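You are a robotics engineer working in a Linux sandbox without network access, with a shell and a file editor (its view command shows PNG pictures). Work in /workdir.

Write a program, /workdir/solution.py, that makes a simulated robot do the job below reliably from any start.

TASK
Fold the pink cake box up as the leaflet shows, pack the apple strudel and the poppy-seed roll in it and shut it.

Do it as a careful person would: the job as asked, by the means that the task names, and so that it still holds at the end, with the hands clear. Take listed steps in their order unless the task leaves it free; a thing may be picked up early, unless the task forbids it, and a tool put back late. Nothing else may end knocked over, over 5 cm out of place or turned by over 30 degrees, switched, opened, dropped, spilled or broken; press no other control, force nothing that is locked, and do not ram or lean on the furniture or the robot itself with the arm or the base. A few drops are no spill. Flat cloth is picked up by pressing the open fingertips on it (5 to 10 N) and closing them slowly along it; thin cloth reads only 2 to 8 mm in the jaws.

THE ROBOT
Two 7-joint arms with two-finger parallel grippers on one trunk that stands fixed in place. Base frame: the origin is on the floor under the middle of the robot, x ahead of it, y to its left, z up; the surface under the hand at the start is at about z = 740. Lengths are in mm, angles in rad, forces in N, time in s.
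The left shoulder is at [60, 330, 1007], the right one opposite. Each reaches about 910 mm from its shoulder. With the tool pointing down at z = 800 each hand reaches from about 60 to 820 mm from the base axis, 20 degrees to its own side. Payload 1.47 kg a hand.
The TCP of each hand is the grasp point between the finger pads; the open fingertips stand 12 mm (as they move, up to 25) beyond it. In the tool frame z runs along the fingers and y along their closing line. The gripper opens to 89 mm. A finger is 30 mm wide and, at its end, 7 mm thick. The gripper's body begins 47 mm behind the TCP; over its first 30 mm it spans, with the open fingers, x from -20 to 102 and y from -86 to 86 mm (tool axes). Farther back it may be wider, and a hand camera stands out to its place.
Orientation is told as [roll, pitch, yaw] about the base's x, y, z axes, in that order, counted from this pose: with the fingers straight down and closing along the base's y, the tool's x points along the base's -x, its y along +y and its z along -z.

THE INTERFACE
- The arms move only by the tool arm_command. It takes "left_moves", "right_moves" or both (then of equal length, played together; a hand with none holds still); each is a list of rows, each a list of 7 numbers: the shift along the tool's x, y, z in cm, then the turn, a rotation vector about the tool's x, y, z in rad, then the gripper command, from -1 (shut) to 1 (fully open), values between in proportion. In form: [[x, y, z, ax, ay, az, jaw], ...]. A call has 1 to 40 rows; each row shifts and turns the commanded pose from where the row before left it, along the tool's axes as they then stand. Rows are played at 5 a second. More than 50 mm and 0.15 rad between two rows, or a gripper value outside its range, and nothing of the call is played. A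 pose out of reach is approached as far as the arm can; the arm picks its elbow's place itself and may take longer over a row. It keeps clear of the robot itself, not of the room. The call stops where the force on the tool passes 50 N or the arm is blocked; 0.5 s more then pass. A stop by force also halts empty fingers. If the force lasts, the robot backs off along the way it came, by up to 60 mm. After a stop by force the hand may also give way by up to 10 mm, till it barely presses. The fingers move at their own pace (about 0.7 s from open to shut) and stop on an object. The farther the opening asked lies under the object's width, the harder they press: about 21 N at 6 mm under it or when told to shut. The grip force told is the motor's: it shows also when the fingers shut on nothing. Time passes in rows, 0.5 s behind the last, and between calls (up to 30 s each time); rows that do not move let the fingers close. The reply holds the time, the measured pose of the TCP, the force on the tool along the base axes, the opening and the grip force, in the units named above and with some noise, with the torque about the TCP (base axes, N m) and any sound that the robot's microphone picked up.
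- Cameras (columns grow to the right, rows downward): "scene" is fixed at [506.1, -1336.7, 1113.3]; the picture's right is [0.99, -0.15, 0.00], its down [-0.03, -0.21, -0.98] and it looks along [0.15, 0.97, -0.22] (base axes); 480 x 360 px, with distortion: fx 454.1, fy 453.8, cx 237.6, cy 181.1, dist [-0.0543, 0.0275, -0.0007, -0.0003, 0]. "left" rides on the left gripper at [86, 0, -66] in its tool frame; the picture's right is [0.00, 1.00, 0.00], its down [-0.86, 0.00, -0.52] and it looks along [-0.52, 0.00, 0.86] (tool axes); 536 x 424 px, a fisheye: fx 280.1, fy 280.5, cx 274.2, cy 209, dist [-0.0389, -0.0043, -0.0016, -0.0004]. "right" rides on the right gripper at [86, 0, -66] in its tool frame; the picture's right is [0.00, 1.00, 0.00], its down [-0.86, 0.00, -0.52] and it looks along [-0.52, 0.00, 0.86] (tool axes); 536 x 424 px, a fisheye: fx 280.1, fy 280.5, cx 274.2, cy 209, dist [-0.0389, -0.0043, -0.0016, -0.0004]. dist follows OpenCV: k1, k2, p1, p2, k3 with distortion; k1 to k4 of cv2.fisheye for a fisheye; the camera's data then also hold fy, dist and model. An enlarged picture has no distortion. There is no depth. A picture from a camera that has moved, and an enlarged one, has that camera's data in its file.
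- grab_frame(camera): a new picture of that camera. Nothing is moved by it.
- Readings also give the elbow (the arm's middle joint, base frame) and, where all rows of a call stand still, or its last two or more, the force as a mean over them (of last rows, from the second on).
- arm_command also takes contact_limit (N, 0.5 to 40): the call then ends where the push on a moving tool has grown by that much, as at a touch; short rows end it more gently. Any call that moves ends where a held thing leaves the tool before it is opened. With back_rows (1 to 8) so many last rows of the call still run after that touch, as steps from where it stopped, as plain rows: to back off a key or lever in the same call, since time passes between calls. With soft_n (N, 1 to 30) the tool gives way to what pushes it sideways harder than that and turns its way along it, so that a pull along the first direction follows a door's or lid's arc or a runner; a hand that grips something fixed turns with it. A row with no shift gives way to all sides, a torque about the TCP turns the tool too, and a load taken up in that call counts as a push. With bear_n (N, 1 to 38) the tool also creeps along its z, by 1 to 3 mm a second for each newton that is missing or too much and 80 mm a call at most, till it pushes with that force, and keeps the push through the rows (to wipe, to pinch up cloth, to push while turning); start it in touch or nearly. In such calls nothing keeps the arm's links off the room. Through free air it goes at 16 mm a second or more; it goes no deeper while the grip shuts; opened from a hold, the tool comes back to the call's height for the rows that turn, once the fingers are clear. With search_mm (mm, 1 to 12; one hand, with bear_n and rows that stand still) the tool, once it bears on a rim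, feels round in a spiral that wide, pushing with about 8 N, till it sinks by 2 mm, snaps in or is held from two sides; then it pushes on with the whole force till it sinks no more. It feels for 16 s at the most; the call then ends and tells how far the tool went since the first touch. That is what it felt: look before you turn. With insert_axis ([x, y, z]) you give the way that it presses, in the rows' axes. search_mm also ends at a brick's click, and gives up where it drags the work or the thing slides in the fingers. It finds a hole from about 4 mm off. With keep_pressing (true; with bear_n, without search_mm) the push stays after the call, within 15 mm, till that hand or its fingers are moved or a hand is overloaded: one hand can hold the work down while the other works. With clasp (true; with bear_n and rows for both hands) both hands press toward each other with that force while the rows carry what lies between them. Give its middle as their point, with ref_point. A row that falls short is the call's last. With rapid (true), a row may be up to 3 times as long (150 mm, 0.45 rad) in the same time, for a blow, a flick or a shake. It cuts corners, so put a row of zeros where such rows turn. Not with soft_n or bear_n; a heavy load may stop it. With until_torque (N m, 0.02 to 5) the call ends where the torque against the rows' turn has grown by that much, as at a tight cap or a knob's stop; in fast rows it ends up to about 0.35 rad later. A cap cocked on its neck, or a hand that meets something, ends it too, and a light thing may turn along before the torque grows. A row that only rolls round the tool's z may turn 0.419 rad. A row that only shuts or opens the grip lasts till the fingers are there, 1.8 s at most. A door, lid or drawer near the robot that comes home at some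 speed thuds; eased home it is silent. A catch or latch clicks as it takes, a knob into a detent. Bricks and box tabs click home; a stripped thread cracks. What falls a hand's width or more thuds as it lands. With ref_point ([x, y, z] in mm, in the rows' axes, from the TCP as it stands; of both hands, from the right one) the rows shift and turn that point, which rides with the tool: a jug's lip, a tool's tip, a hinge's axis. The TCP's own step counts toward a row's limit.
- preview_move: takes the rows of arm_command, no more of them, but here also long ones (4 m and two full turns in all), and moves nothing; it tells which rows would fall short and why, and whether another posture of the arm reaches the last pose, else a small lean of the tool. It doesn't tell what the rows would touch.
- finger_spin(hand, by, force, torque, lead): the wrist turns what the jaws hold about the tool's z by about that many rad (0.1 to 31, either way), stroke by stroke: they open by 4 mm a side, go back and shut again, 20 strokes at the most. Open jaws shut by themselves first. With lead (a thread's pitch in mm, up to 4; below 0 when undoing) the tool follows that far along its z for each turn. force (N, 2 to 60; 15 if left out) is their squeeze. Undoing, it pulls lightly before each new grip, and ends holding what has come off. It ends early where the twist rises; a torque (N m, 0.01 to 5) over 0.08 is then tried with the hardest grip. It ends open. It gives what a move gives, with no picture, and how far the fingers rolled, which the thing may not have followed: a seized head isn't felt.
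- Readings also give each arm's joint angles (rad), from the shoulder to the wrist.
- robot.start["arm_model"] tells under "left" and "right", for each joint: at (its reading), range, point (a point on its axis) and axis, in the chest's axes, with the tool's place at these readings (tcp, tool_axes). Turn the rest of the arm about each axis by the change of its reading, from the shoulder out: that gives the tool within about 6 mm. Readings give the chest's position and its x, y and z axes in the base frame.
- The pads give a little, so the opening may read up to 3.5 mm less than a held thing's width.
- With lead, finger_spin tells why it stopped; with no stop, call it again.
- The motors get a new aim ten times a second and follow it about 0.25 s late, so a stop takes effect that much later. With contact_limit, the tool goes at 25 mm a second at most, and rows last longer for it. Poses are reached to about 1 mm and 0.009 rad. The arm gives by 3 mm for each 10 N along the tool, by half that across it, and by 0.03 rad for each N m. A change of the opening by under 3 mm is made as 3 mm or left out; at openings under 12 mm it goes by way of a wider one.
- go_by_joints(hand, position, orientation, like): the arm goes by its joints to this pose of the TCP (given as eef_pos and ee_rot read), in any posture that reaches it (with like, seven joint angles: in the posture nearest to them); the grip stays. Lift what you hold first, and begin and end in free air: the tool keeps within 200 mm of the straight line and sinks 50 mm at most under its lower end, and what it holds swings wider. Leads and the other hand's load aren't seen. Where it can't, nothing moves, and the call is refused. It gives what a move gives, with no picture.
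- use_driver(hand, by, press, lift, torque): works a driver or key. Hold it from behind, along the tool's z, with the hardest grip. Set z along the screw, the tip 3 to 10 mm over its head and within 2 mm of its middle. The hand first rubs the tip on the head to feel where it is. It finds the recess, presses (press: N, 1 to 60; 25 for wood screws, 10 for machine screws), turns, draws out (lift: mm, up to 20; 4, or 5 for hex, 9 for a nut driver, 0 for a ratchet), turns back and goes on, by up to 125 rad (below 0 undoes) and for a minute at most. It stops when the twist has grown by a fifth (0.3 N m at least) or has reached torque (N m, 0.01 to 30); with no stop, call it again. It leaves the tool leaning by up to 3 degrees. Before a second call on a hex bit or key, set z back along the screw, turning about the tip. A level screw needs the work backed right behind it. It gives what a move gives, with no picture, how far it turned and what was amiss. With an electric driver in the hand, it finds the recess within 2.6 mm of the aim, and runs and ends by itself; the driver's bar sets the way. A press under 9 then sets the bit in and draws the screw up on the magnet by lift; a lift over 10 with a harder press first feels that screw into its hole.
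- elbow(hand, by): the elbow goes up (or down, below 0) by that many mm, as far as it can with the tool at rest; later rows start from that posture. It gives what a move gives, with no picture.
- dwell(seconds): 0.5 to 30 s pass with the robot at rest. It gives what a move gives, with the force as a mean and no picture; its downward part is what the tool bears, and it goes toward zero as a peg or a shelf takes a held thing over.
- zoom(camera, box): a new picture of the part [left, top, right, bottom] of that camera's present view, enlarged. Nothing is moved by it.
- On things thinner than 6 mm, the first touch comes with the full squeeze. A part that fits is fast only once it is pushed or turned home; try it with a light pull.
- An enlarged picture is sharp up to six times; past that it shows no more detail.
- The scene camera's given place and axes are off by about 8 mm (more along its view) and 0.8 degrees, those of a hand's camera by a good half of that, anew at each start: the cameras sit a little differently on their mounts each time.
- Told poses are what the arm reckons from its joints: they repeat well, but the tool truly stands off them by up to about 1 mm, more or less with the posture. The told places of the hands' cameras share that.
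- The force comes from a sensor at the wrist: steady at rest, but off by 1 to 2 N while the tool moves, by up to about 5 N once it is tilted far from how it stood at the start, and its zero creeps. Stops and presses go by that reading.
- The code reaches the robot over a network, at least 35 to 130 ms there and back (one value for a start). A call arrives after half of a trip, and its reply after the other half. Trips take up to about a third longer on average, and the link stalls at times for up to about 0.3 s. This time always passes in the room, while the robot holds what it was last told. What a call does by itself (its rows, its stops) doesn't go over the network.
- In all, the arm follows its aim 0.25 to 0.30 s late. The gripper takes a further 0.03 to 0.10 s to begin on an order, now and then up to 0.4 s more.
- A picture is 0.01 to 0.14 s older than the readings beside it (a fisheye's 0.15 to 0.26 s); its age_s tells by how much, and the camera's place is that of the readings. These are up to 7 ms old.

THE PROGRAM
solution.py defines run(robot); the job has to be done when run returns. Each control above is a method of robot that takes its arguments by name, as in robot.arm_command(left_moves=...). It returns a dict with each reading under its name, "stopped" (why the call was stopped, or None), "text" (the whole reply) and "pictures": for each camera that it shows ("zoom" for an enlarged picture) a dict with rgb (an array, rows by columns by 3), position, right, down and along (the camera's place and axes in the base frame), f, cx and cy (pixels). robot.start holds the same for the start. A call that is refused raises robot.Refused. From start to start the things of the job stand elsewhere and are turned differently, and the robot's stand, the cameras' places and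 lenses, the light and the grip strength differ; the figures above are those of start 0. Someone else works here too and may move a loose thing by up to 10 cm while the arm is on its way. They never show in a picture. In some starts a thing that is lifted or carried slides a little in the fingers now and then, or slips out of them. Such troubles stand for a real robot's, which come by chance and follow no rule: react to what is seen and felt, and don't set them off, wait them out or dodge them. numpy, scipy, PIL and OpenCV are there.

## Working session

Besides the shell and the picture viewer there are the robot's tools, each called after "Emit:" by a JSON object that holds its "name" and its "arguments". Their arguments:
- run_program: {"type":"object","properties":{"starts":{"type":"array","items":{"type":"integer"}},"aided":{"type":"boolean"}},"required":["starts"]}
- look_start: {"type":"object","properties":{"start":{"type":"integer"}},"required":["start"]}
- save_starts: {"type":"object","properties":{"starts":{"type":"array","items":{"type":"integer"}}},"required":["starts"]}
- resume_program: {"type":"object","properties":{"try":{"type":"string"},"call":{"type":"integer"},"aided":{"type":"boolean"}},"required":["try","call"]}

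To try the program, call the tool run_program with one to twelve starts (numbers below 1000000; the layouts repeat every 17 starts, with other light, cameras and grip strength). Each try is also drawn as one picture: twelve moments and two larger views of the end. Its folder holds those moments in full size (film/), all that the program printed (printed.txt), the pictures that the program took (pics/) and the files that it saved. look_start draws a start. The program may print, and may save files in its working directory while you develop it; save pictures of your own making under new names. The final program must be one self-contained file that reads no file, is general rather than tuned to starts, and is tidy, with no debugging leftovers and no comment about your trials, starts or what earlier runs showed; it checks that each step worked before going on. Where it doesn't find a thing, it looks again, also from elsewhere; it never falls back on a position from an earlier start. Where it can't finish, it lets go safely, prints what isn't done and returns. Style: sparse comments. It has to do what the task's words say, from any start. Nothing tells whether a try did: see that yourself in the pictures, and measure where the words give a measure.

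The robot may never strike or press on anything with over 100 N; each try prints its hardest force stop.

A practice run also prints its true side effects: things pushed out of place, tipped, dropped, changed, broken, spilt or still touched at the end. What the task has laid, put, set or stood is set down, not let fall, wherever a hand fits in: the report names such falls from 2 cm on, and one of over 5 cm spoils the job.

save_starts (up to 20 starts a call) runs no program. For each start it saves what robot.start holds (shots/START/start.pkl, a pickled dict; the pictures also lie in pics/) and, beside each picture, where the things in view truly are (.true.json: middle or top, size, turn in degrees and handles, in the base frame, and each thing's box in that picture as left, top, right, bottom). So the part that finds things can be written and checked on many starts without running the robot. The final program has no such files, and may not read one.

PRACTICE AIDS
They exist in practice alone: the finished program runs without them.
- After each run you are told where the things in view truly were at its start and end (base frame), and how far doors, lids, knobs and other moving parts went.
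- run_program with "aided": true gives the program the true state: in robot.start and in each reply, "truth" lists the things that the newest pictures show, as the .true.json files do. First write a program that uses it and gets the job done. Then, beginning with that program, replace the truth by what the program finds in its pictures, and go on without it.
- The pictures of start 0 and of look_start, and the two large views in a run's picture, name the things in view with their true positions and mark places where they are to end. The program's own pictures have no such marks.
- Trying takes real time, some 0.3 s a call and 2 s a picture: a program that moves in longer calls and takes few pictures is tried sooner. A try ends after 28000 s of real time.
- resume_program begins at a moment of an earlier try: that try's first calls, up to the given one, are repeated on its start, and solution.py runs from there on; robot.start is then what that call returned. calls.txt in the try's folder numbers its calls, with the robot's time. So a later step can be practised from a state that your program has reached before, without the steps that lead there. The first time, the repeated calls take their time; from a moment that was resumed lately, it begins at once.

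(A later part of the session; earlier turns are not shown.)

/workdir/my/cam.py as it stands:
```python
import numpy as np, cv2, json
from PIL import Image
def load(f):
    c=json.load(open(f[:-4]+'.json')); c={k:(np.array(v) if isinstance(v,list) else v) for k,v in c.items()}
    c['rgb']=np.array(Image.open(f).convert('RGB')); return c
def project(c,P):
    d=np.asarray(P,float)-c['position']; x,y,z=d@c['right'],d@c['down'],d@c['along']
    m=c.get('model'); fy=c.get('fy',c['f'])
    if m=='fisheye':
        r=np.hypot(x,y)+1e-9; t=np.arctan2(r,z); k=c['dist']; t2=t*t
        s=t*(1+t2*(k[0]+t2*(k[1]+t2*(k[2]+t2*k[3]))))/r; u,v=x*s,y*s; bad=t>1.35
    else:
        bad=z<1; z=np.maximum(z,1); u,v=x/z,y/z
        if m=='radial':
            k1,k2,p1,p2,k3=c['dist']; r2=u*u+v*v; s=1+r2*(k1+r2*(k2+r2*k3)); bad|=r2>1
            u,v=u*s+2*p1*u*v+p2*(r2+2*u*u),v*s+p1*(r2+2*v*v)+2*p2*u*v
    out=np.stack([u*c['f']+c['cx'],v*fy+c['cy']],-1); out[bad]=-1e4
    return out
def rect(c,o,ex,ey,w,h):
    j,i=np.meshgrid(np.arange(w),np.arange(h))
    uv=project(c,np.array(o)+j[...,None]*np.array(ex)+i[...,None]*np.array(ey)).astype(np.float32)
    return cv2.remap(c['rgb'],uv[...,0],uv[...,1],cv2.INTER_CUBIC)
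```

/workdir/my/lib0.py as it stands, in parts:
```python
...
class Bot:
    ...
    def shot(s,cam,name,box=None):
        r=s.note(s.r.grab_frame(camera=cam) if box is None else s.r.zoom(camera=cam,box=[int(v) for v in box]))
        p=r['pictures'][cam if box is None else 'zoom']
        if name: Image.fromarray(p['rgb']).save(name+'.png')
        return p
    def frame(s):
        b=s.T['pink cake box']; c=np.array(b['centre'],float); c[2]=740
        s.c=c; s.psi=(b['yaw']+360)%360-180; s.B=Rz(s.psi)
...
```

View /workdir/runs/019_start0/film.png

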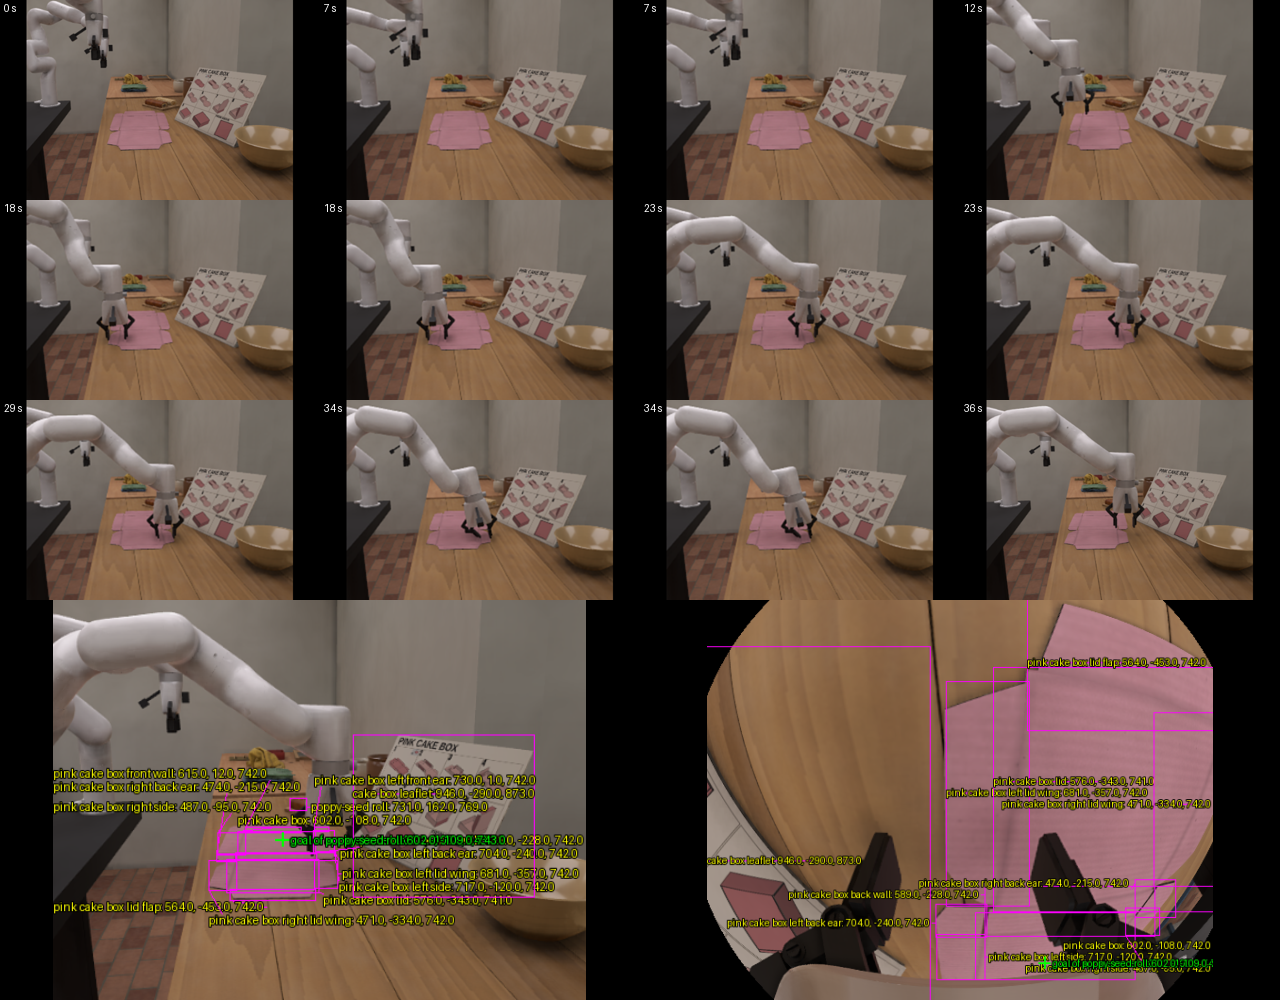

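```bash
cd /workdir; ls runs/019_start0/film runs/018_start0; cat runs/019_start0/calls.txt | cut -c1-200
```

```text
runs/018_start0:
calls.txt
film
film.png
lid_flap.png
pics
printed.txt
right_li.png
solution.py

runs/019_start0/film:
00_0s.png
01_7s.png
02_7s.png
03_12s.png
04_18s.png
05_18s.png
06_23s.png
07_23s.png
08_29s.png
09_34s.png
10_34s.png
11_36s.png
1 7.0 s go_by_joints
2 12.3 s go_by_joints
3 13.6 s arm_command
4 15.1 s arm_command
5 16.9 s arm_command
6 17.9 s arm_command
7 18.9 s arm_command
8 19.9 s arm_command
9 21.9 s go_by_joints
10 23.4 s arm_command
11 24.9 s arm_command
12 26.7 s arm_command
13 28.0 s arm_command
14 29.4 s arm_command
15 30.8 s arm_command
16 32.2 s arm_command
17 33.1 s arm_command
18 34.5 s arm_command
19 35.7 s arm_command
```

```bash
cd /workdir; python3 -c "
from PIL import Image
ims=[Image.open('runs/019_start0/film/'+n) for n in ('08_29s.png','09_34s.png')]
print(ims[0].size)
W=ims[0].width/480
M=Image.new('RGB',(1200,600))
for k,i in enumerate(ims): M.paste(i.crop([int(v*W) for v in (180,150,300,270)]).resize((600,600),Image.LANCZOS),(600*k,0))
M.save('my/m.png')"
```

```text
(640, 400)
```

View /workdir/my/m.png

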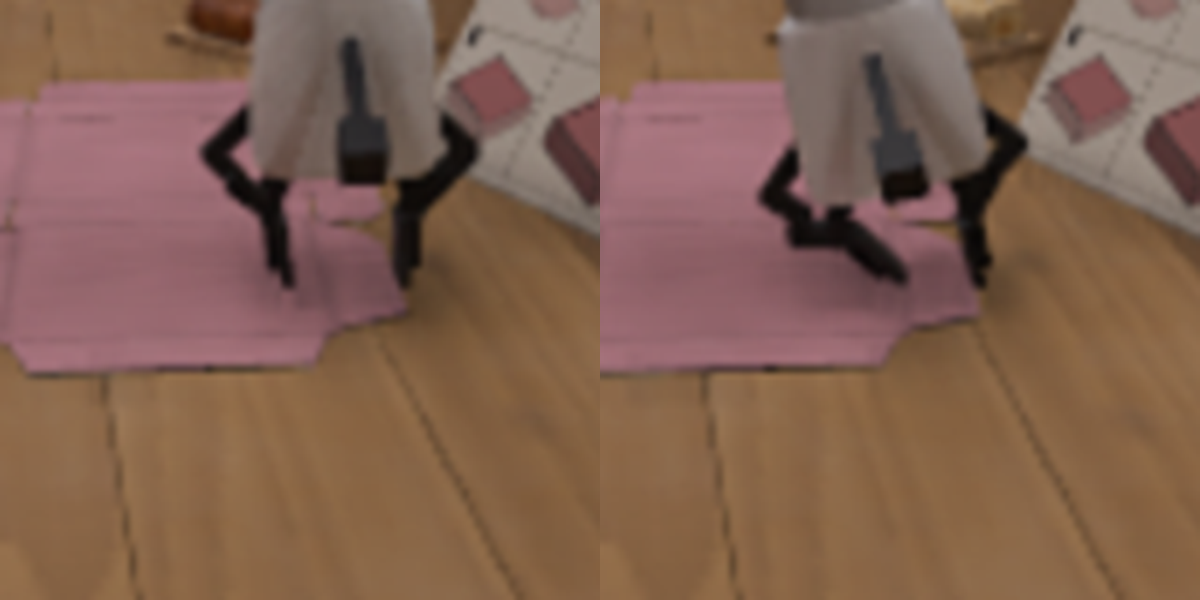

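```bash
cd /workdir; cat > my/lay.py <<'EOF'
import json,numpy as np,cv2,sys
sys.path.insert(0,'my')
from cam import *
from PIL import Image,ImageDraw
ims=[]
for i in range(17):
    T={}
    for c in ['scene','left','right']:
        for t in json.load(open(f'shots/{i}/pics/000_{c}.true.json'))['things']: T[t['name']]=t
    b=T['pink cake box']; bo=T.get('cooling board')
    s=f"{i:2d} box {b['centre'][:2]} {(b['yaw']+360)%360-180:.0f} board {bo['centre'][:2]} {bo['yaw']}"
    for n,t in T.items():
        if not n.startswith('pink') and n not in('cooling board','apple strudel','poppy-seed roll'): s+=f" | {n} {t.get('centre')} {t.get('size')} {t.get('yaw')}"
    print(s)
    out=None
    for c in('right','left'):
        cam=load(f'shots/{i}/pics/000_{c}.png')
        im=rect(cam,[1050,550,740],[0,-4,0],[-4,0,0],340,200)
        if out is None: out=im
        else: out[:,:120]=im[:,:120]
    I=Image.fromarray(out); d=ImageDraw.Draw(I); d.text((2,2),str(i),fill=(255,255,0))
    for x in (400,500,600,700,800): d.line([0,(1050-x)/4,6,(1050-x)/4],fill=(0,255,0))
    d.line([137,0,137,200],fill=(0,255,0))
    ims.append(I)
M=Image.new('RGB',(340*4,200*5))
for k,I in enumerate(ims): M.paste(I,(k%4*340,k//4*200))
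M.save('my/m.png')
EOF
python3 my/lay.py
```

```text
 0 box [607.0, -113.0] -5 board [765.0, 186.0] -145.0
 1 box [656.0, -212.0] 7 board [656.0, 136.0] 153.0
 2 box [652.0, -252.0] -1 board [504.0, 146.0] -11.0
 3 box [570.0, -228.0] -28 board [684.0, 97.0] -106.0
 4 box [573.0, -182.0] -41 board [530.0, 167.0] -145.0
 5 box [564.0, -291.0] 27 board [653.0, 196.0] -17.0Traceback (most recent call last):
  File "/workdir/my/lay.py", line 11, in <module>
    s=f"{i:2d} box {b['centre'][:2]} {(b['yaw']+360)%360-180:.0f} board {bo['centre'][:2]} {bo['yaw']}"
                                                                         ~~^^^^^^^^^^
TypeError: 'NoneType' object is not subscriptable
```

View /workdir/my/m.png

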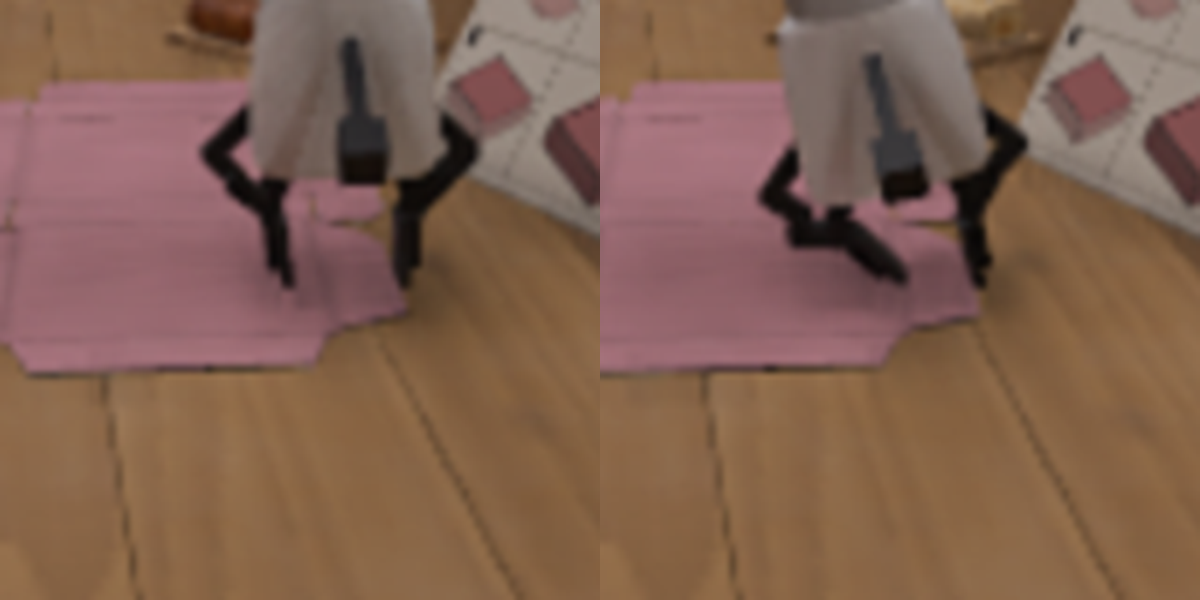

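```bash
cd /workdir; sed -i "s/bo=T.get('cooling board')/bo=T.get('cooling board',dict(centre=[0,0],yaw=0))/" my/lay.py; python3 my/lay.py | cut -c1-250
```

```text
 0 box [607.0, -113.0] -5 board [765.0, 186.0] -145.0
 1 box [656.0, -212.0] 7 board [656.0, 136.0] 153.0
 2 box [652.0, -252.0] -1 board [504.0, 146.0] -11.0
 3 box [570.0, -228.0] -28 board [684.0, 97.0] -106.0
 4 box [573.0, -182.0] -41 board [530.0, 167.0] -145.0
 5 box [564.0, -291.0] 27 board [653.0, 196.0] -17.0
 6 box [588.0, -74.0] 11 board [0, 0] 0
 7 box [645.0, -90.0] 9 board [0, 0] 0
 8 box [637.0, -379.0] -41 board [596.0, 59.0] 93.0
 9 box [621.0, -102.0] 20 board [0, 0] 0
10 box [547.0, -302.0] -11 board [0, 0] 0 | folded green t-shirt [648.0, 670.0, 771.0] [189.0, 229.0, 21.0] -89.0 | folded blue t-shirt [640.0, 661.0, 750.0] [189.0, 229.0, 21.0] -91.0
11 box [560.0, -107.0] -23 board [636.0, 258.0] 1.0 | leaven crock [960.0, 350.0, 821.0] [140.0, 133.0, 162.0] -90.0
12 box [641.0, -218.0] -6 board [0, 0] 0 | folded green t-shirt [648.0, 770.0, 771.0] [189.0, 229.0, 21.0] -89.0 | folded blue t-shirt [640.0, 761.0, 750.0] [189.0, 229.0, 21.0] -91.0
13 box [621.0, -140.0] -36 board [589.0, 223.0] 129.0
14 box [572.0, -300.0] 1 board [0, 0] 0 | folded green t-shirt [648.0, 720.0, 771.0] [189.0, 229.0, 21.0] -89.0 | folded blue t-shirt [640.0, 711.0, 750.0] [189.0, 229.0, 21.0] -91.0
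15 box [631.0, -222.0] -11 board [0, 0] 0 | folded green t-shirt [698.0, 720.0, 771.0] [189.0, 229.0, 21.0] -89.0 | folded blue t-shirt [690.0, 711.0, 750.0] [189.0, 229.0, 21.0] -91.0
16 box [520.0, -252.0] -3 board [546.0, 114.0] 40.0
```

View /workdir/my/m.png

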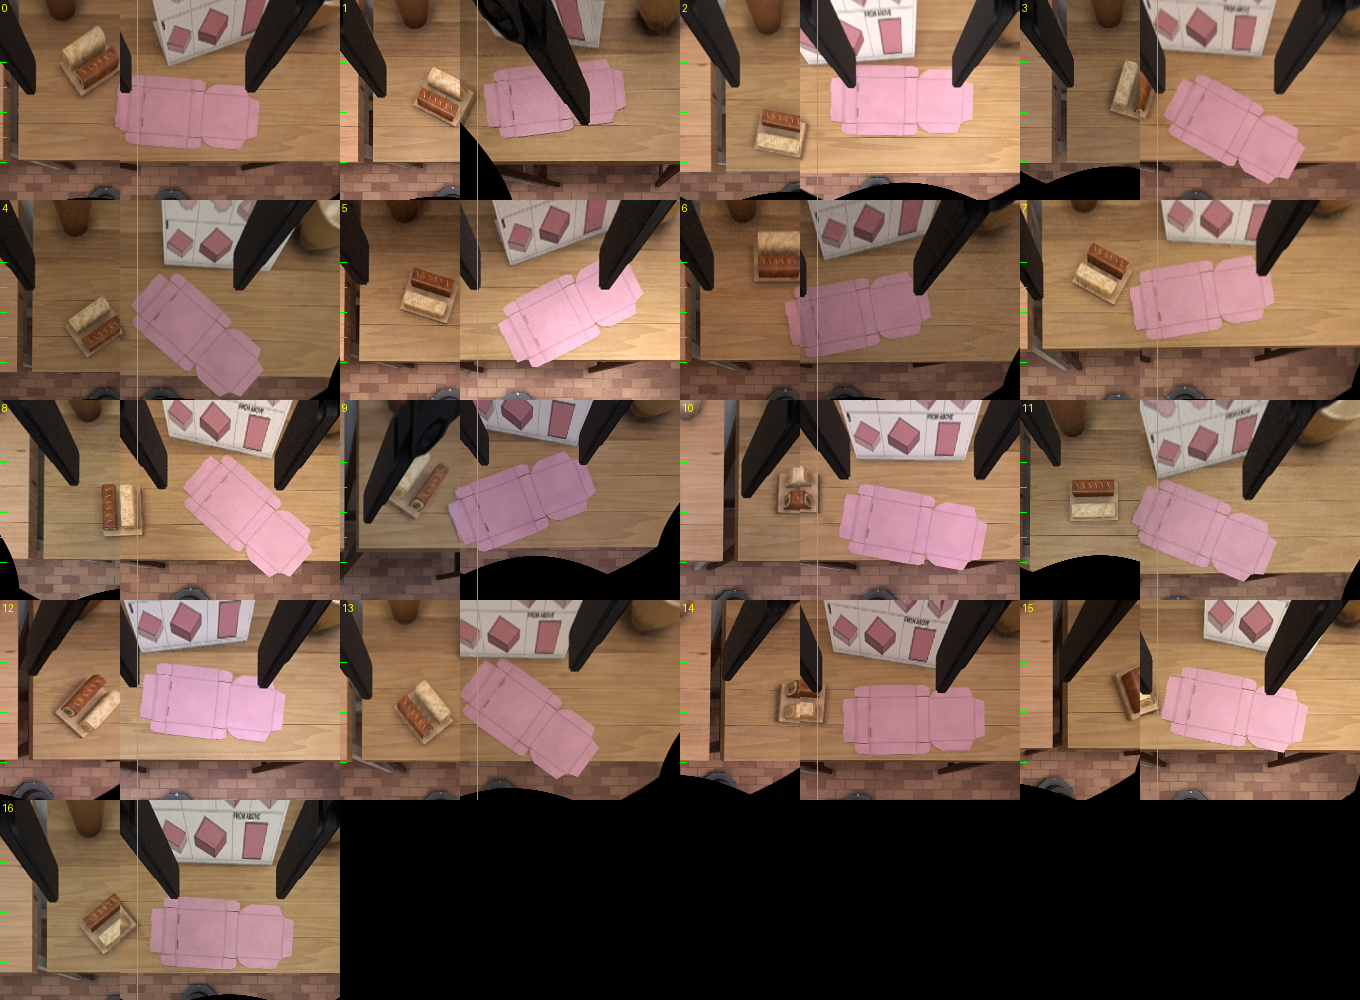

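```bash
cd /workdir; cp my/lib0.py my/lib0_old.py; cat > my/a_motion.py <<'EOF'
import cv2
import numpy as np
from scipy import ndimage
from scipy.optimize import least_squares
from scipy.spatial.transform import Rotation as Rot

X, Y, Z = np.eye(3)
DOWN = np.diag([-1.0, 1.0, -1.0])
HANDS = ('left', 'right')
OTHER = {'left': 'right', 'right': 'left'}


class Failed(Exception):
    pass


def vec(*v):
    return np.array(v, float)


def unit(v):
    return v / np.linalg.norm(v)


def sin(deg):
    return np.sin(np.radians(deg))


def cos(deg):
    return np.cos(np.radians(deg))


def turn(axis, deg):
    return Rot.from_rotvec(np.radians(deg) * unit(axis)).as_matrix()


def upright(camera_side):
    """Tool axes with the fingers down and the camera on the given side."""
    x = unit(camera_side * vec(1, 1, 0))
    return np.array([x, np.cross(-Z, x), -Z]).T


def leaning(R, toward, deg):
    return turn(np.cross(Z, toward), deg) @ R


def tip_length(width):
    """How far the fingertips stand beyond the TCP at this opening."""
    return np.sqrt(55.0 ** 2 - (width / 2 - 9) ** 2) - 29.9


class Arm:
    """Kinematics of one arm, to ask for postures that are far from the joints' ends."""

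    def __init__(self, model, chest):
        self.zero = np.array(model['at'])
        self.points = np.array(model['point']) + chest
        self.axes = np.array([unit(np.array(a, float)) for a in model['axis']])
        self.tcp = np.array(model['tcp']) + chest
        self.tool = Rot.from_matrix(np.array(model['tool_axes']).T).as_matrix()
        self.shoulder = self.points[0]

    def forward(self, q):
        R, t, points, axes = np.eye(3), np.zeros(3), [], []
        for point, axis, angle in zip(self.points, self.axes, q - self.zero):
            points.append(R @ point + t)
            axes.append(R @ axis)
            E = cv2.Rodrigues(axis * angle)[0]
            t, R = t + R @ (point - E @ point), R @ E
        return R @ self.tcp + t, R @ self.tool, np.array(points), np.array(axes)

    def posture(self, p, R):
        wrist = p - 247 * R[:, 2] - self.shoulder
        heading, sign = np.arctan2(wrist[1], wrist[0]), np.sign(self.axes[0, 2])
        roll = (heading - np.arctan2(R[1, 0], R[0, 0]) + np.pi) % (2 * np.pi) - np.pi
        q = vec(sign * heading, 0.3, 0, 1.5, 0, 1.2, sign * roll)
        for i in range(50):
            at, tool, points, axes = self.forward(q)
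            error = np.r_[(p - at) / 300, cv2.Rodrigues(R @ tool.T)[0].ravel()]
            J = np.vstack([np.cross(axes, at - points).T / 300, axes.T])
            inverse = J.T @ np.linalg.inv(J @ J.T + 1e-4 * np.eye(6))
            step = inverse @ error
            if i < 38:
                step -= (np.eye(7) - inverse @ J) @ (q * vec(0, 0, 0.4, 0, 0.2, 0, 0))
            q += step * min(1, 0.4 / (np.abs(step).max() + 1e-9))
        return q


class Motion:
    """Moves the hands through poses (position, tool axes, opening) given in the base frame."""

    def __init__(self, robot):
        self.robot, self.now = robot, robot.start
        chest = np.array(robot.start['chest position'], float)
        self.arm = {h: Arm(robot.start['arm_model'][h], chest) for h in HANDS}
        self.aim = {h: (*self.pose(h), min(self.width(h), 89)) for h in HANDS}

    def note(self, reply):
        if 'left_eef_pos' in reply:
            self.now = reply
        return reply

    def pose(self, hand):
        R = Rot.from_euler('xyz', self.now[hand + '_ee_rot']).as_matrix() @ DOWN
        return np.array(self.now[hand + '_eef_pos'], float), R

    def width(self, hand):
        return self.now[hand + '_gripper_width']

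    def force(self, hand):
        return np.array(self.now[hand + '_ft_force'], float)

    def sync(self, hand):
        self.aim[hand] = (*self.pose(hand), self.aim[hand][2])

    def go(self, hand, *poses, step=40, swing=0.13, **options):
        """Runs straight through the poses. Returns why the call was stopped, or None."""
        p, R, width = self.aim[hand]
        rows = []
        for target, tool, opening in poses:
            spin = Rot.from_matrix(R.T @ tool).as_rotvec()
            n = int(np.ceil(max(np.linalg.norm(target - p) / step, np.linalg.norm(spin) / swing, 1e-9)))
            for i in range(1, n + 1):
                jaw = np.clip((width + (opening - width) * i / n) / 44.5 - 1, -1, 1)
                rows.append([float(v) for v in (*(R.T @ (target - p) / n / 10), *(spin / n), jaw)])
                R = R @ Rot.from_rotvec(spin / n).as_matrix()
            p, R, width = target, tool, opening
        self.aim[hand] = p, R, width
        for i in range(0, len(rows), 40):
            reply = self.note(self.robot.arm_command(**{hand + '_moves': rows[i:i + 40]}, **options))
            if reply['stopped']:
                self.sync(hand)
                return reply['stopped']
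            if 'approached as far as' in reply['text']:
                self.sync(hand)
                if np.linalg.norm(self.aim[hand][0] - p) > 12:
                    raise Failed(f'the {hand} hand fell short of a pose')
        return None

    def shift(self, hand, by, opening=None, **options):
        p, R, width = self.aim[hand]
        return self.go(hand, (p + by, R, width if opening is None else opening), **options)

    def jaws(self, hand, opening):
        p, R, _ = self.aim[hand]
        self.go(hand, *[(p, R, opening)] * 2)

    def travel(self, hand, pose):
        """Goes through free air to the pose, in a fresh posture."""
        p, R, opening = pose
        angles = Rot.from_matrix(R @ DOWN).as_euler('xyz')
        like = self.arm[hand].posture(p, R)
        self.note(self.robot.go_by_joints(hand=hand, position=p.tolist(), orientation=angles.tolist(),
                                          like=like.tolist()))
        self.aim[hand] = p, R, self.aim[hand][2]
        if abs(opening - self.aim[hand][2]) > 1:
            self.jaws(hand, opening)

    def bear_down(self, hand, newtons):
        _, R, width = self.aim[hand]
        rows = [[0, 0, 0, 0, 0, 0, width / 44.5 - 1]] * 10
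        self.note(self.robot.arm_command(**{hand + '_moves': rows}, bear_n=newtons, keep_pressing=True,
                                         insert_axis=(R.T @ -Z).tolist()))
        self.sync(hand)

    def lean_needed(self, hand, point):
        """The way to the shoulder, and by how much the tool must lean that way to reach the point."""
        way = (self.arm[hand].shoulder - point) * vec(1, 1, 0)
        return unit(way), float(np.interp(np.linalg.norm(way), (680, 810, 880), (0, 30, 55)))
EOF
cat > my/dev.py <<'EOF'


# ---- development only ----
from PIL import Image
np.set_printoptions(precision=1, suppress=True, linewidth=200)
MODEL = @MODEL@
TRUTH = {}
_note = Motion.note
def _dev_note(self, reply):
    for t in reply.get('truth') or []:
        TRUTH[t['name'].replace('pink cake box ', '')] = t
    extra = [l for l in reply.get('text', '').split('\n') if 'approached' in l or 'clear of' in l]
    if extra: print('  !', extra[0][:230], [np.round(reply[h + '_joint angles'], 2).tolist() for h in HANDS if extra[0].startswith(h)])
    return _note(self, reply)
Motion.note = _dev_note
def angles():
    b = TRUTH.get('pink cake box')
    if not b: return ''
    short = lambda n: n.replace('right', 'R').replace('left', 'L').replace('front', 'f').replace('back', 'b').replace(' ', '')
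    return ' '.join(f"{short(n)}={t['now']:.0f}" for n, t in TRUTH.items() if 'now' in t and abs(t['now']) > 1.5) + f" |{b['centre']} {(b['yaw'] + 360) % 360 - 180:.0f} {b['tilt']}"
def dbg(job, label, hand=None, *more):
    s = ''
    if hand:
        p, _ = job.pose(hand); B = job.box.R
        s = f"p={B.T @ (p - job.box.origin)} e={B.T @ (p - job.aim[hand][0])} F={B.T @ job.force(hand)} w={job.width(hand)}"
    print(f"{job.now['time']:.0f}", label, s, *more, angles())
def snap(job, name, cam='scene', box=None):
    if cam == 'scene' and box is None:
        c = job.scene; d = job.box.at(0, -40, 40) - c['position']; z = d @ np.array(c['along'])
        u, v, s = c['cx'] + c['f'] * (d @ np.array(c['right'])) / z, c['cy'] + c['f'] * (d @ np.array(c['down'])) / z, c['f'] * 230 / z
        box = [max(u - s, 0), max(v - s * 0.85, 0), min(u + s, 479), min(v + s * 0.65, 359)]
    r = job.note(job.robot.grab_frame(camera=cam) if box is None else job.robot.zoom(camera=cam, box=[int(v) for v in box]))
    Image.fromarray(r['pictures'][cam if box is None else 'zoom']['rgb']).save(name + '.png')
def true_box(job):
    b = TRUTH['pink cake box']
    job.box = Frame(vec(*b['centre'][:2], 740), (b['yaw'] + 360) % 360 - 180)
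def make(robot):
    robot.start.setdefault('arm_model', MODEL)
    robot.start.setdefault('chest position', [0, 0, 1007.1])
    job = Job(robot); job.note(robot.start)
    job.scene = robot.grab_frame(camera='scene'); job.note(job.scene); job.scene = job.scene['pictures']['scene']
    return job
EOF
python3 - <<'EOF'
import re
m=[l for l in open('/workdir/my/lib0.py') if l.startswith('MODEL=')][0][6:].strip()
s=open('/workdir/my/dev.py').read().replace('@MODEL@',m); open('/workdir/my/dev.py','w').write(s)
import pickle
d=pickle.load(open('/workdir/shots/0/start.pkl','rb')); print(d.keys()); print({k:(v if k!='rgb' else v.shape) for k,v in d['pictures']['left'].items()})
EOF
cat > my/c_job.py <<'EOF'


class Frame:
    """The box's frame: origin under the middle of its floor, y toward the front wall."""

    def __init__(self, origin, yaw):
        self.origin, self.yaw, self.R = origin, yaw, turn(Z, yaw)

    def at(self, *p):
        return self.origin + self.R @ vec(*p)


class Crease:
    """A crease lying on the counter. Places are given as (inward, up) from it."""

    def __init__(self, point, inward, camera_side, lean=0.0):
        self.point, self.inward = point, inward
        along = np.cross(inward, Z)
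        self.tool = turn(inward, lean) @ upright(along * np.sign(along @ camera_side))
        self.sink = 15 * abs(sin(lean))

    def pose(self, place, opening, tilt=0.0, finger=-1):
        """The pose with the pad's end of the outer (-1) or the inner (1) finger at the place."""
        R = leaning(self.tool, self.inward, tilt)
        across = R[:, 1] * np.sign(R[:, 1] @ self.inward)
        end = self.point + place[0] * self.inward + (place[1] + self.sink) * Z
        return end - tip_length(opening) * R[:, 2] - finger * opening / 2 * across, R, opening

    def place(self, p, R, opening, finger=-1):
        across = R[:, 1] * np.sign(R[:, 1] @ self.inward)
        end = p + tip_length(opening) * R[:, 2] + finger * opening / 2 * across - self.point
        return vec(end @ self.inward, end[2] - self.sink)


def outer_face(angle, radius):
    """The place on the outer face of a panel that is folded up by the angle."""
    return vec(-radius * cos(angle) - 1.5 * sin(angle), 1.5 + radius * sin(angle) - 1.5 * cos(angle))


def raised(pose, by):
    return pose[0] + by * Z, pose[1], pose[2]


class Job(Motion):
    def finger_place(self, hand, crease, finger=-1):
        return crease.place(*self.pose(hand), self.width(hand), finger)

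    def hold(self, hand, spot, newtons):
        """Presses the card on the counter at the spot with shut fingers, leaning away from the other hand."""
        point = self.box.at(*spot, 3)
        if hand == 'left':
            way, lean = self.lean_needed(hand, point)
            lean = max(lean, 25)
            R = leaning(upright(-way), way, lean)
        else:
            way, lean = self.box.R @ -Y, 20
            R = leaning(upright(way), way, lean)
        pose = point + 15 * sin(lean) * Z - tip_length(0) * R[:, 2], R, 0
        self.travel(hand, raised(pose, 110))
        self.go(hand, raised(pose, 3))
        self.bear_down(hand, newtons)
        dbg(self, 'hold', hand)

    def let_go(self, hand):
        self.shift(hand, 20 * Z, step=10)
        self.sync(hand)
        self.shift(hand, 90 * Z)

    def pry_up(self, hand, crease, length, angle, push=7.5):
        """Lifts a flat panel by the grip of one pad on its edge. Returns the crease's true inward offset."""
        opening, tilt = 66, -4.5
        start = crease.pose((-length - 7, 0), opening, tilt)
        self.travel(hand, raised(start, 110))
        self.go(hand, raised(start, 6))
        self.go(hand, raised(start, -3), step=2, contact_limit=3)
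        dbg(self, 'touch', hand, self.finger_place(hand, crease))
        felt = 0.0
        for _ in range(9):
            self.shift(hand, np.clip((push - felt) / 2.2, 1.2, 4) * crease.inward + (-0.5 * Z if felt == 0 else 0), step=4)
            felt = -self.force(hand) @ crease.inward + 1e-6
            if felt > push - 0.7:
                break
        else:
            raise Failed('no edge was felt')
        offset = self.finger_place(hand, crease)[0] + length
        dbg(self, 'edge', hand, self.finger_place(hand, crease))
        p, R, _ = self.aim[hand]
        path = []
        for a in np.linspace(0, angle, 7)[1:]:
            radius = length - 0.08 * a
            path.append((p + (length - radius * cos(a)) * crease.inward + radius * sin(a) * Z, R, opening))
        self.go(hand, *path, step=12)
        dbg(self, 'pried', hand, self.finger_place(hand, crease))
        rest = 0.55 * (angle - 15)
        self.go(hand, *path[-2:1:-1], crease.pose(outer_face(rest, length) + (offset - 12, 6), opening))
        dbg(self, 'back', hand, self.finger_place(hand, crease))
        return offset, rest

    def fold_over(self, hand, crease, length, angle):
        offset, rest = self.pry_up(hand, crease, length, 55)
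        radius = length - 12
        path = [crease.pose((offset - length - 10, 3), 66)]
        for a in np.arange(rest - 5, 90, 10):
            u, z = outer_face(a, length)
            path.append(crease.pose((offset + u + 3, max(z - 12, 3)), np.interp(a, (45, 90), (66, 30))))
        self.go(hand, *path, step=10)
        dbg(self, 'up', hand, self.finger_place(hand, crease))
        path = [crease.pose(outer_face(a, radius) + (offset, 0), 30) for a in np.linspace(90, angle, 6)]
        self.go(hand, *path, step=10)
        for _ in range(3):
            u, z = self.finger_place(hand, crease) - (offset, 1.5)
            missing = angle - (np.degrees(np.arctan2(z, -u)) + np.degrees(1.5 / radius))
            dbg(self, 'over', hand, self.finger_place(hand, crease), round(missing, 1))
            if missing < 1.5 or np.linalg.norm(self.force(hand)) > 9:
                break
            self.shift(hand, radius * np.radians(missing) * (sin(angle) * crease.inward + cos(angle) * Z))
        self.go(hand, *path[::-1], crease.pose((offset - 22, length - 6), 30), crease.pose((offset - 22, 120), 30), step=20)
        dbg(self, 'folded')

    def fold_side(self, side):
        self.locate()
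        self.hold('left', (-20 * side, 72), 25)
        self.locate()
        crease = Crease(self.box.at(91.5 * side, -55, 0), self.box.R @ X * -side, self.box.R @ -Y)
        self.fold_over('right', crease, 48, 138)
        self.let_go('left')

    def fold_ear(self, hand, side, end, angle=152):
        """Sweeps the shut fingers round the ear's upright crease."""
        hinge = vec(98 * side, 93.3 * end, 22)
        way, lean = self.lean_needed(hand, self.box.at(135 * side, 130 * end, 0))
        R = leaning(upright(self.box.R @ (X if hand == 'left' else -Y)), way, lean)
        path = []
        for a in np.linspace(-30, angle, 13):
            along, normal = vec(-side * sin(a), end * cos(a), 0), vec(-side * cos(a), -end * sin(a), 0)
            half = 1.5 + 14 * (abs(sin(a)) + abs(cos(a)))
            path.append((self.box.at(*(hinge + 36 * along - half * normal)) - tip_length(0) * R[:, 2], R, 0))
        self.travel(hand, raised(path[0], 90))
        self.go(hand, *path, step=25)
        dbg(self, 'ear', hand)
        self.go(hand, *path[-2:5:-2], raised(path[6], 80), step=30)
        dbg(self, 'ear done')

    def fold_ears(self, end):
        hand = 'left' if end > 0 else 'right'
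        self.locate()
        self.hold(OTHER[hand], (0, -55 * end), 12)
        self.locate()
        for side in (-1, 1):
            self.fold_ear(hand, side, end)
        self.park(hand)
        self.let_go(OTHER[hand])

    def park(self, hand):
        p = vec(430, 150, 960) if hand == 'left' else vec(450, -520, 930)
        self.travel(hand, (p, upright(X), self.aim[hand][2]))

    def locate(self):
        true_box(self)
EOF
cat > my/build.sh <<'EOF'
#!/bin/bash
# usage: build.sh < run-part
cd /workdir; cat my/a_motion.py my/b_vision.py my/c_job.py my/dev.py > solution.py; cat >> solution.py; python3 -m py_compile solution.py
EOF
chmod +x my/build.sh; touch my/b_vision.py
my/build.sh <<'EOF'
def run(robot):
    j=make(robot)
    j.fold_side(-1); j.fold_side(1); snap(j,'a1')
    j.park('right'); j.fold_ears(-1); j.park('left'); j.fold_ears(1); snap(j,'a2')
EOF
```

```text
dict_keys(['stopped', 'text', 'time', 'left_eef_pos', 'left_ee_rot', 'left_ft_force', 'left_wrist_torque', 'left_gripper_width', 'left_finger_force', 'left_joint angles', 'left_elbow', 'right_eef_pos', 'right_ee_rot', 'right_ft_force', 'right_wrist_torque', 'right_gripper_width', 'right_finger_force', 'right_joint angles', 'right_elbow', 'chest position', 'chest axes', 'pictures', 'arm_model'])
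{'position': array([ 337. ,  188.2, 1072.2]), 'right': array([1.8e-03, 1.0e+00, 6.0e-04]), 'down': array([ 0.8554, -0.0018,  0.5179]), 'along': array([ 5.179e-01, -4.000e-04, -8.554e-01]), 'f': 280.1, 'cx': 274.2, 'cy': 209.0, 'fy': 280.5, 'dist': array([-0.0389, -0.0043, -0.0016, -0.0004]), 'model': 'fisheye', 'age_s': 0.221, 'rgb': (424, 536, 3)}
```

Emit:
{"name": "run_program", "arguments": {"starts": [0], "aided": true}}

```text
start 0: the program ran to its end; ended at 134 s after 72 calls; force stops 0; side effects: none; picture: runs/020_start0/film.png
truly, at the start (base frame, mm): pink cake box middle [607.0, -113.0, 741.0], turned 175.0 degrees; apple strudel middle [800.0, 210.0, 769.0], turned -145.0 degrees; pink cake box inside top [607.0, -115.0, 743.0], turned 175.0 degrees; poppy-seed roll middle [731.0, 162.0, 769.0], turned -145.0 degrees; pink cake box right front ear middle [502.0, 18.0, 741.0], turned to -0.0 degrees (shut 90.0, open 0.0); pink cake box right back ear middle [482.0, -223.0, 741.0], turned to 0.0 degrees (shut 90.0, open 0.0); pink cake box right side middle [492.0, -104.0, 741.0], turned to 0.0 degrees (shut 90.0, open 0.0); pink cake box inner wall middle [622.0, 61.0, 741.0], turned to 0.0 degrees (shut 90.0, open 0.0); pink cake box right lid wing middle [481.0, -343.0, 741.0], turned to 0.0 degrees (shut 90.0, open 0.0); pink cake box wall top middle [619.0, 34.0, 741.0], turned to -0.0 degrees (shut 90.0, open 0.0); pink cake box front wall middle [617.0, 7.0, 741.0], turned to -0.0 degrees (shut 90.0, open 0.0); pink cake box back wall middle [597.0, -234.0, 741.0], turned to -0.0 degrees (shut 90.0, open 0.0); pink cake box lid middle [587.0, -349.0, 741.0], turned to 0.0 degrees (shut 90.0, open 0.0); cooling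 board middle [765.0, 186.0, 747.0], turned -145.0 degrees; pink cake box left back ear middle [712.0, -243.0, 741.0], turned to 0.0 degrees (shut 90.0, open 0.0); pink cake box lid flap middle [578.0, -459.0, 741.0], turned to 0.0 degrees (shut 90.0, open 0.0)
truly, at the end (base frame, mm): pink cake box middle [612.0, -118.0, 741.0], turned 175.0 degrees; apple strudel middle [800.0, 210.0, 769.0], turned -145.0 degrees; pink cake box inside top [612.0, -119.0, 743.0], turned 175.0 degrees; poppy-seed roll middle [731.0, 162.0, 769.0], turned -145.0 degrees; pink cake box back wall middle [602.0, -238.0, 742.0], turned to 0.0 degrees (shut 90.0, open 0.0); pink cake box right back ear middle [487.0, -227.0, 742.0], turned to 0.0 degrees (shut 90.0, open 0.0); pink cake box left back ear middle [717.0, -247.0, 742.0], turned to 0.0 degrees (shut 90.0, open 0.0); pink cake box right side middle [497.0, -108.0, 742.0], turned to 0.1 degrees (shut 90.0, open 0.0); pink cake box left side middle [728.0, -128.0, 742.0], turned to 0.0 degrees (shut 90.0, open 0.0); pink cake box lid middle [592.0, -353.0, 742.0], turned to -0.0 degrees (shut 90.0, open 0.0); pink cake box front wall middle [623.0, 3.0, 742.0], turned to 0.0 degrees (shut 90.0, open 0.0); pink cake box right lid wing middle [486.0, -347.0, 742.0], turned to 0.1 degrees (shut 90.0, open 0.0); pink cake box left lid wing middle [697.0, -365.0, 742.0], turned to 0.0 degrees (shut 90.0, open 0.0); pink cake box wall top middle [625.0, 30.0, 742.0], turned to -0.0 degrees (shut 90.0, open 0.0); pink cake box right front ear middle [508.0, 14.0, 742.0], turned to 0.0 degrees (shut 90.0, open 0.0); pink cake box left front ear middle [738.0, -6.0, 742.0], turned to 0.0 degrees (shut 90.0, open 0.0)
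truly, parts that move: pink cake box right front ear turns from 90 (shut) to 0 (open) degrees: -0 at the start, -0 to -0 on the way, 0 at the end; pink cake box right back ear turns from 90 (shut) to 0 (open) degrees: 0 at the start, 0 to 0 on the way, 0 at the end; pink cake box right side turns from 90 (shut) to 0 (open) degrees: 0 at the start, 0 to 0.2 on the way, 0.1 at the end; pink cake box inner wall turns from 90 (shut) to 0 (open) degrees: 0 at the start, 0 to 0 on the way, -0 at the end; pink cake box right lid wing turns from 90 (shut) to 0 (open) degrees: 0 at the start, 0 to 0.1 on the way, 0.1 at the end; pink cake box wall top turns from 90 (shut) to 0 (open) degrees: -0 at the start, -0 to -0 on the way, -0 at the end; pink cake box front wall turns from 90 (shut) to 0 (open) degrees: -0 at the start, -0 to 0.1 on the way, 0 at the end; pink cake box back wall turns from 90 (shut) to 0 (open) degrees: -0 at the start, -0 to -0 on the way, 0 at the end
10 hold p=[14.6 74.4 30.7] e=[0. 0. 0.] F=[-8.1  3.2 24.8] w=0.0  |[610.0, -116.0, 741.0] -5 0
20 touch p=[-115.8  -54.7   22.6] e=[0. 0. 0.] F=[0.3 0.1 0.1] w=65.9 [-55.6   0.5]  |[611.0, -116.0, 741.0] -5 0
26 edge p=[-104.   -55.6   21.4] e=[-3.5 -0.9 -0.7] F=[-8.  -1.3  4.6] w=68.3 [-45.3   0.3]  |[612.0, -116.0, 741.0] -5 0
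28 pried p=[-76.6 -55.4  57.8] e=[ 0.9 -0.7 -0. ] F=[-0.   0.1 -0.2] w=65.9 [-16.4  35.6]  |[615.0, -117.0, 741.0] -4 0
30 back p=[-112.3  -55.6   42.8] e=[ 0.6 -0.6 -0.9] F=[ 0.2  0.  -0.4] w=65.9 [-53.6  23. ]  |[615.0, -117.0, 741.0] -4 0
33 up p=[-72.2 -55.8  61.7] e=[ 1.4 -0.8 -0.3] F=[-0.2 -0.2 -0.2] w=32.1 [ 3.4 37. ]  |[615.0, -117.0, 741.0] -4 0
35 over p=[-46.8 -55.7  50.7] e=[ 1.3 -0.7 -0.8] F=[-0.   0.1 -0.1] w=29.2 [30.2 25.8] -3.0  |[615.0, -117.0, 741.0] -4 0
38 folded   |[615.0, -117.0, 741.0] -4 0
46 hold p=[-26.3  75.4  30.9] e=[0. 0. 0.] F=[-8.3  4.  24.8] w=0.0  |[613.0, -117.0, 741.0] -4 0
53 touch p=[116.  -54.7  22.7] e=[0. 0. 0.] F=[ 0.1 -0.2  1.3] w=66.4 [-56.2   0.8]  |[614.0, -117.0, 741.0] -4 0
58 edge p=[105.7 -57.1  23.1] e=[ 3.  -2.3  0.9] F=[ 6.9 -1.7 -0.8] w=67.5 [-46.6   1.6]  |[613.0, -118.0, 741.0] -4 0
61 pried p=[ 78.7 -55.1  56.4] e=[-1.  -0.4 -1.5] F=[ 0.2  0.1 -0.1] w=65.9 [-18.6  34.4]  |[611.0, -119.0, 741.0] -5 0
62 back p=[113.3 -55.   42.6] e=[-0.9 -0.  -1.1] F=[-0.3 -0.2 -0.3] w=65.9 [-54.7  22.8]  |[611.0, -119.0, 741.0] -5 0
66 up p=[ 74.5 -55.   61.2] e=[-0.4 -0.  -0.8] F=[ 0.1 -0.1 -0.3] w=32.4 [ 0.8 36.5]  |[612.0, -119.0, 741.0] -5 0
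67 over p=[ 48.4 -55.4  51.4] e=[-1.  -0.4 -0.1] F=[-0.1  0.1 -0.1] w=29.7 [28.3 26.6] -1.4  |[612.0, -119.0, 741.0] -5 0
70 folded   |[612.0, -119.0, 741.0] -5 0
81 hold p=[-7.6 59.2 30.9] e=[0. 0. 0.] F=[-4.5  1.3 11.8] w=0.0  |[611.0, -118.0, 741.0] -5 0
90 ear p=[-63.1 -70.9  46.4] e=[-0.   0.2  0. ] F=[-0.2 -0.3 -0.2] w=0.0  |[611.0, -118.0, 741.0] -5 0
92 ear done   |[611.0, -118.0, 741.0] -5 0
98 ear p=[ 63.8 -70.9  46.7] e=[0.8 0.2 0.3] F=[-0.1 -0.2 -0.1] w=0.0  |[611.0, -118.0, 741.0] -5 0
100 ear done   |[611.0, -118.0, 741.0] -5 0
115 hold p=[  1.3 -63.7  30.8] e=[0. 0. 0.] F=[-3.8 -1.4 11.5] w=0.0  |[612.0, -118.0, 741.0] -5 0
121 ear p=[-63.6  71.3  46.1] e=[-0.5  0.2 -0.3] F=[-0.4 -0.2  0. ] w=0.0  |[612.0, -118.0, 741.0] -5 0
122 ear done   |[612.0, -118.0, 741.0] -5 0
128 ear p=[55.1 73.7 44.6] e=[ 0.3 -0.5 -0.1] F=[-0.5 -0.5 -0.6] w=0.0  |[612.0, -118.0, 741.0] -5 0
130 ear done   |[612.0, -118.0, 741.0] -5 0
```

```bash
cd /workdir; my/build.sh <<'EOF'
def pry(self,hand,crease,length,push,tilt=-4.5,opening=66):
    start = crease.pose((-length - 7, 0), opening, tilt)
    self.travel(hand, raised(start, 110))
    self.go(hand, raised(start, 6))
    self.go(hand, raised(start, -3), step=2, contact_limit=3)
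    z0=self.finger_place(hand, crease)[1]
    def show(l):
        F=self.force(hand); print(l,self.finger_place(hand, crease)-(0,z0),np.array([-F@crease.inward,-F[2]]),self.width(hand),angles()[:28])
    felt = 0.0
    self.shift(hand,5*crease.inward); show('in')
    for _ in range(9):
        self.shift(hand, np.clip((push - felt) / 2.2, 1.2, 4) * crease.inward + np.clip((2-self.force(hand)[2])*-0.4,-2,2)*Z, step=4)
        felt = -self.force(hand) @ crease.inward; show('push')
        if felt > push - 1: break
    for i in range(12):
        z=self.finger_place(hand, crease)[1]-z0; a=np.degrees(np.arcsin(np.clip(z/length,0,0.99)))
        radial=cos(a)*crease.inward-sin(a)*Z; normal=sin(a)*crease.inward+cos(a)*Z
        felt=-self.force(hand)@radial
        if felt<2 or a>50: break
        self.shift(hand,(3.5 if a<15 else 7)*normal+np.clip((push-felt)/2.2+0.7,-2,3)*radial); show('lift')
    self.shift(hand,-10*crease.inward+20*Z); self.shift(hand,60*Z)
def run(robot):
    j=make(robot)
    for side in (-1,1):
        j.locate(); j.hold('left', (-20 * side, 72), 28); j.locate()
        crease = Crease(j.box.at(91.5 * side, -45, 0), j.box.R @ X * -side, j.box.R @ -Y)
        pry(j,'right',crease,48,11)
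        j.let_go('left')
EOF
```

```text
(no output)
```

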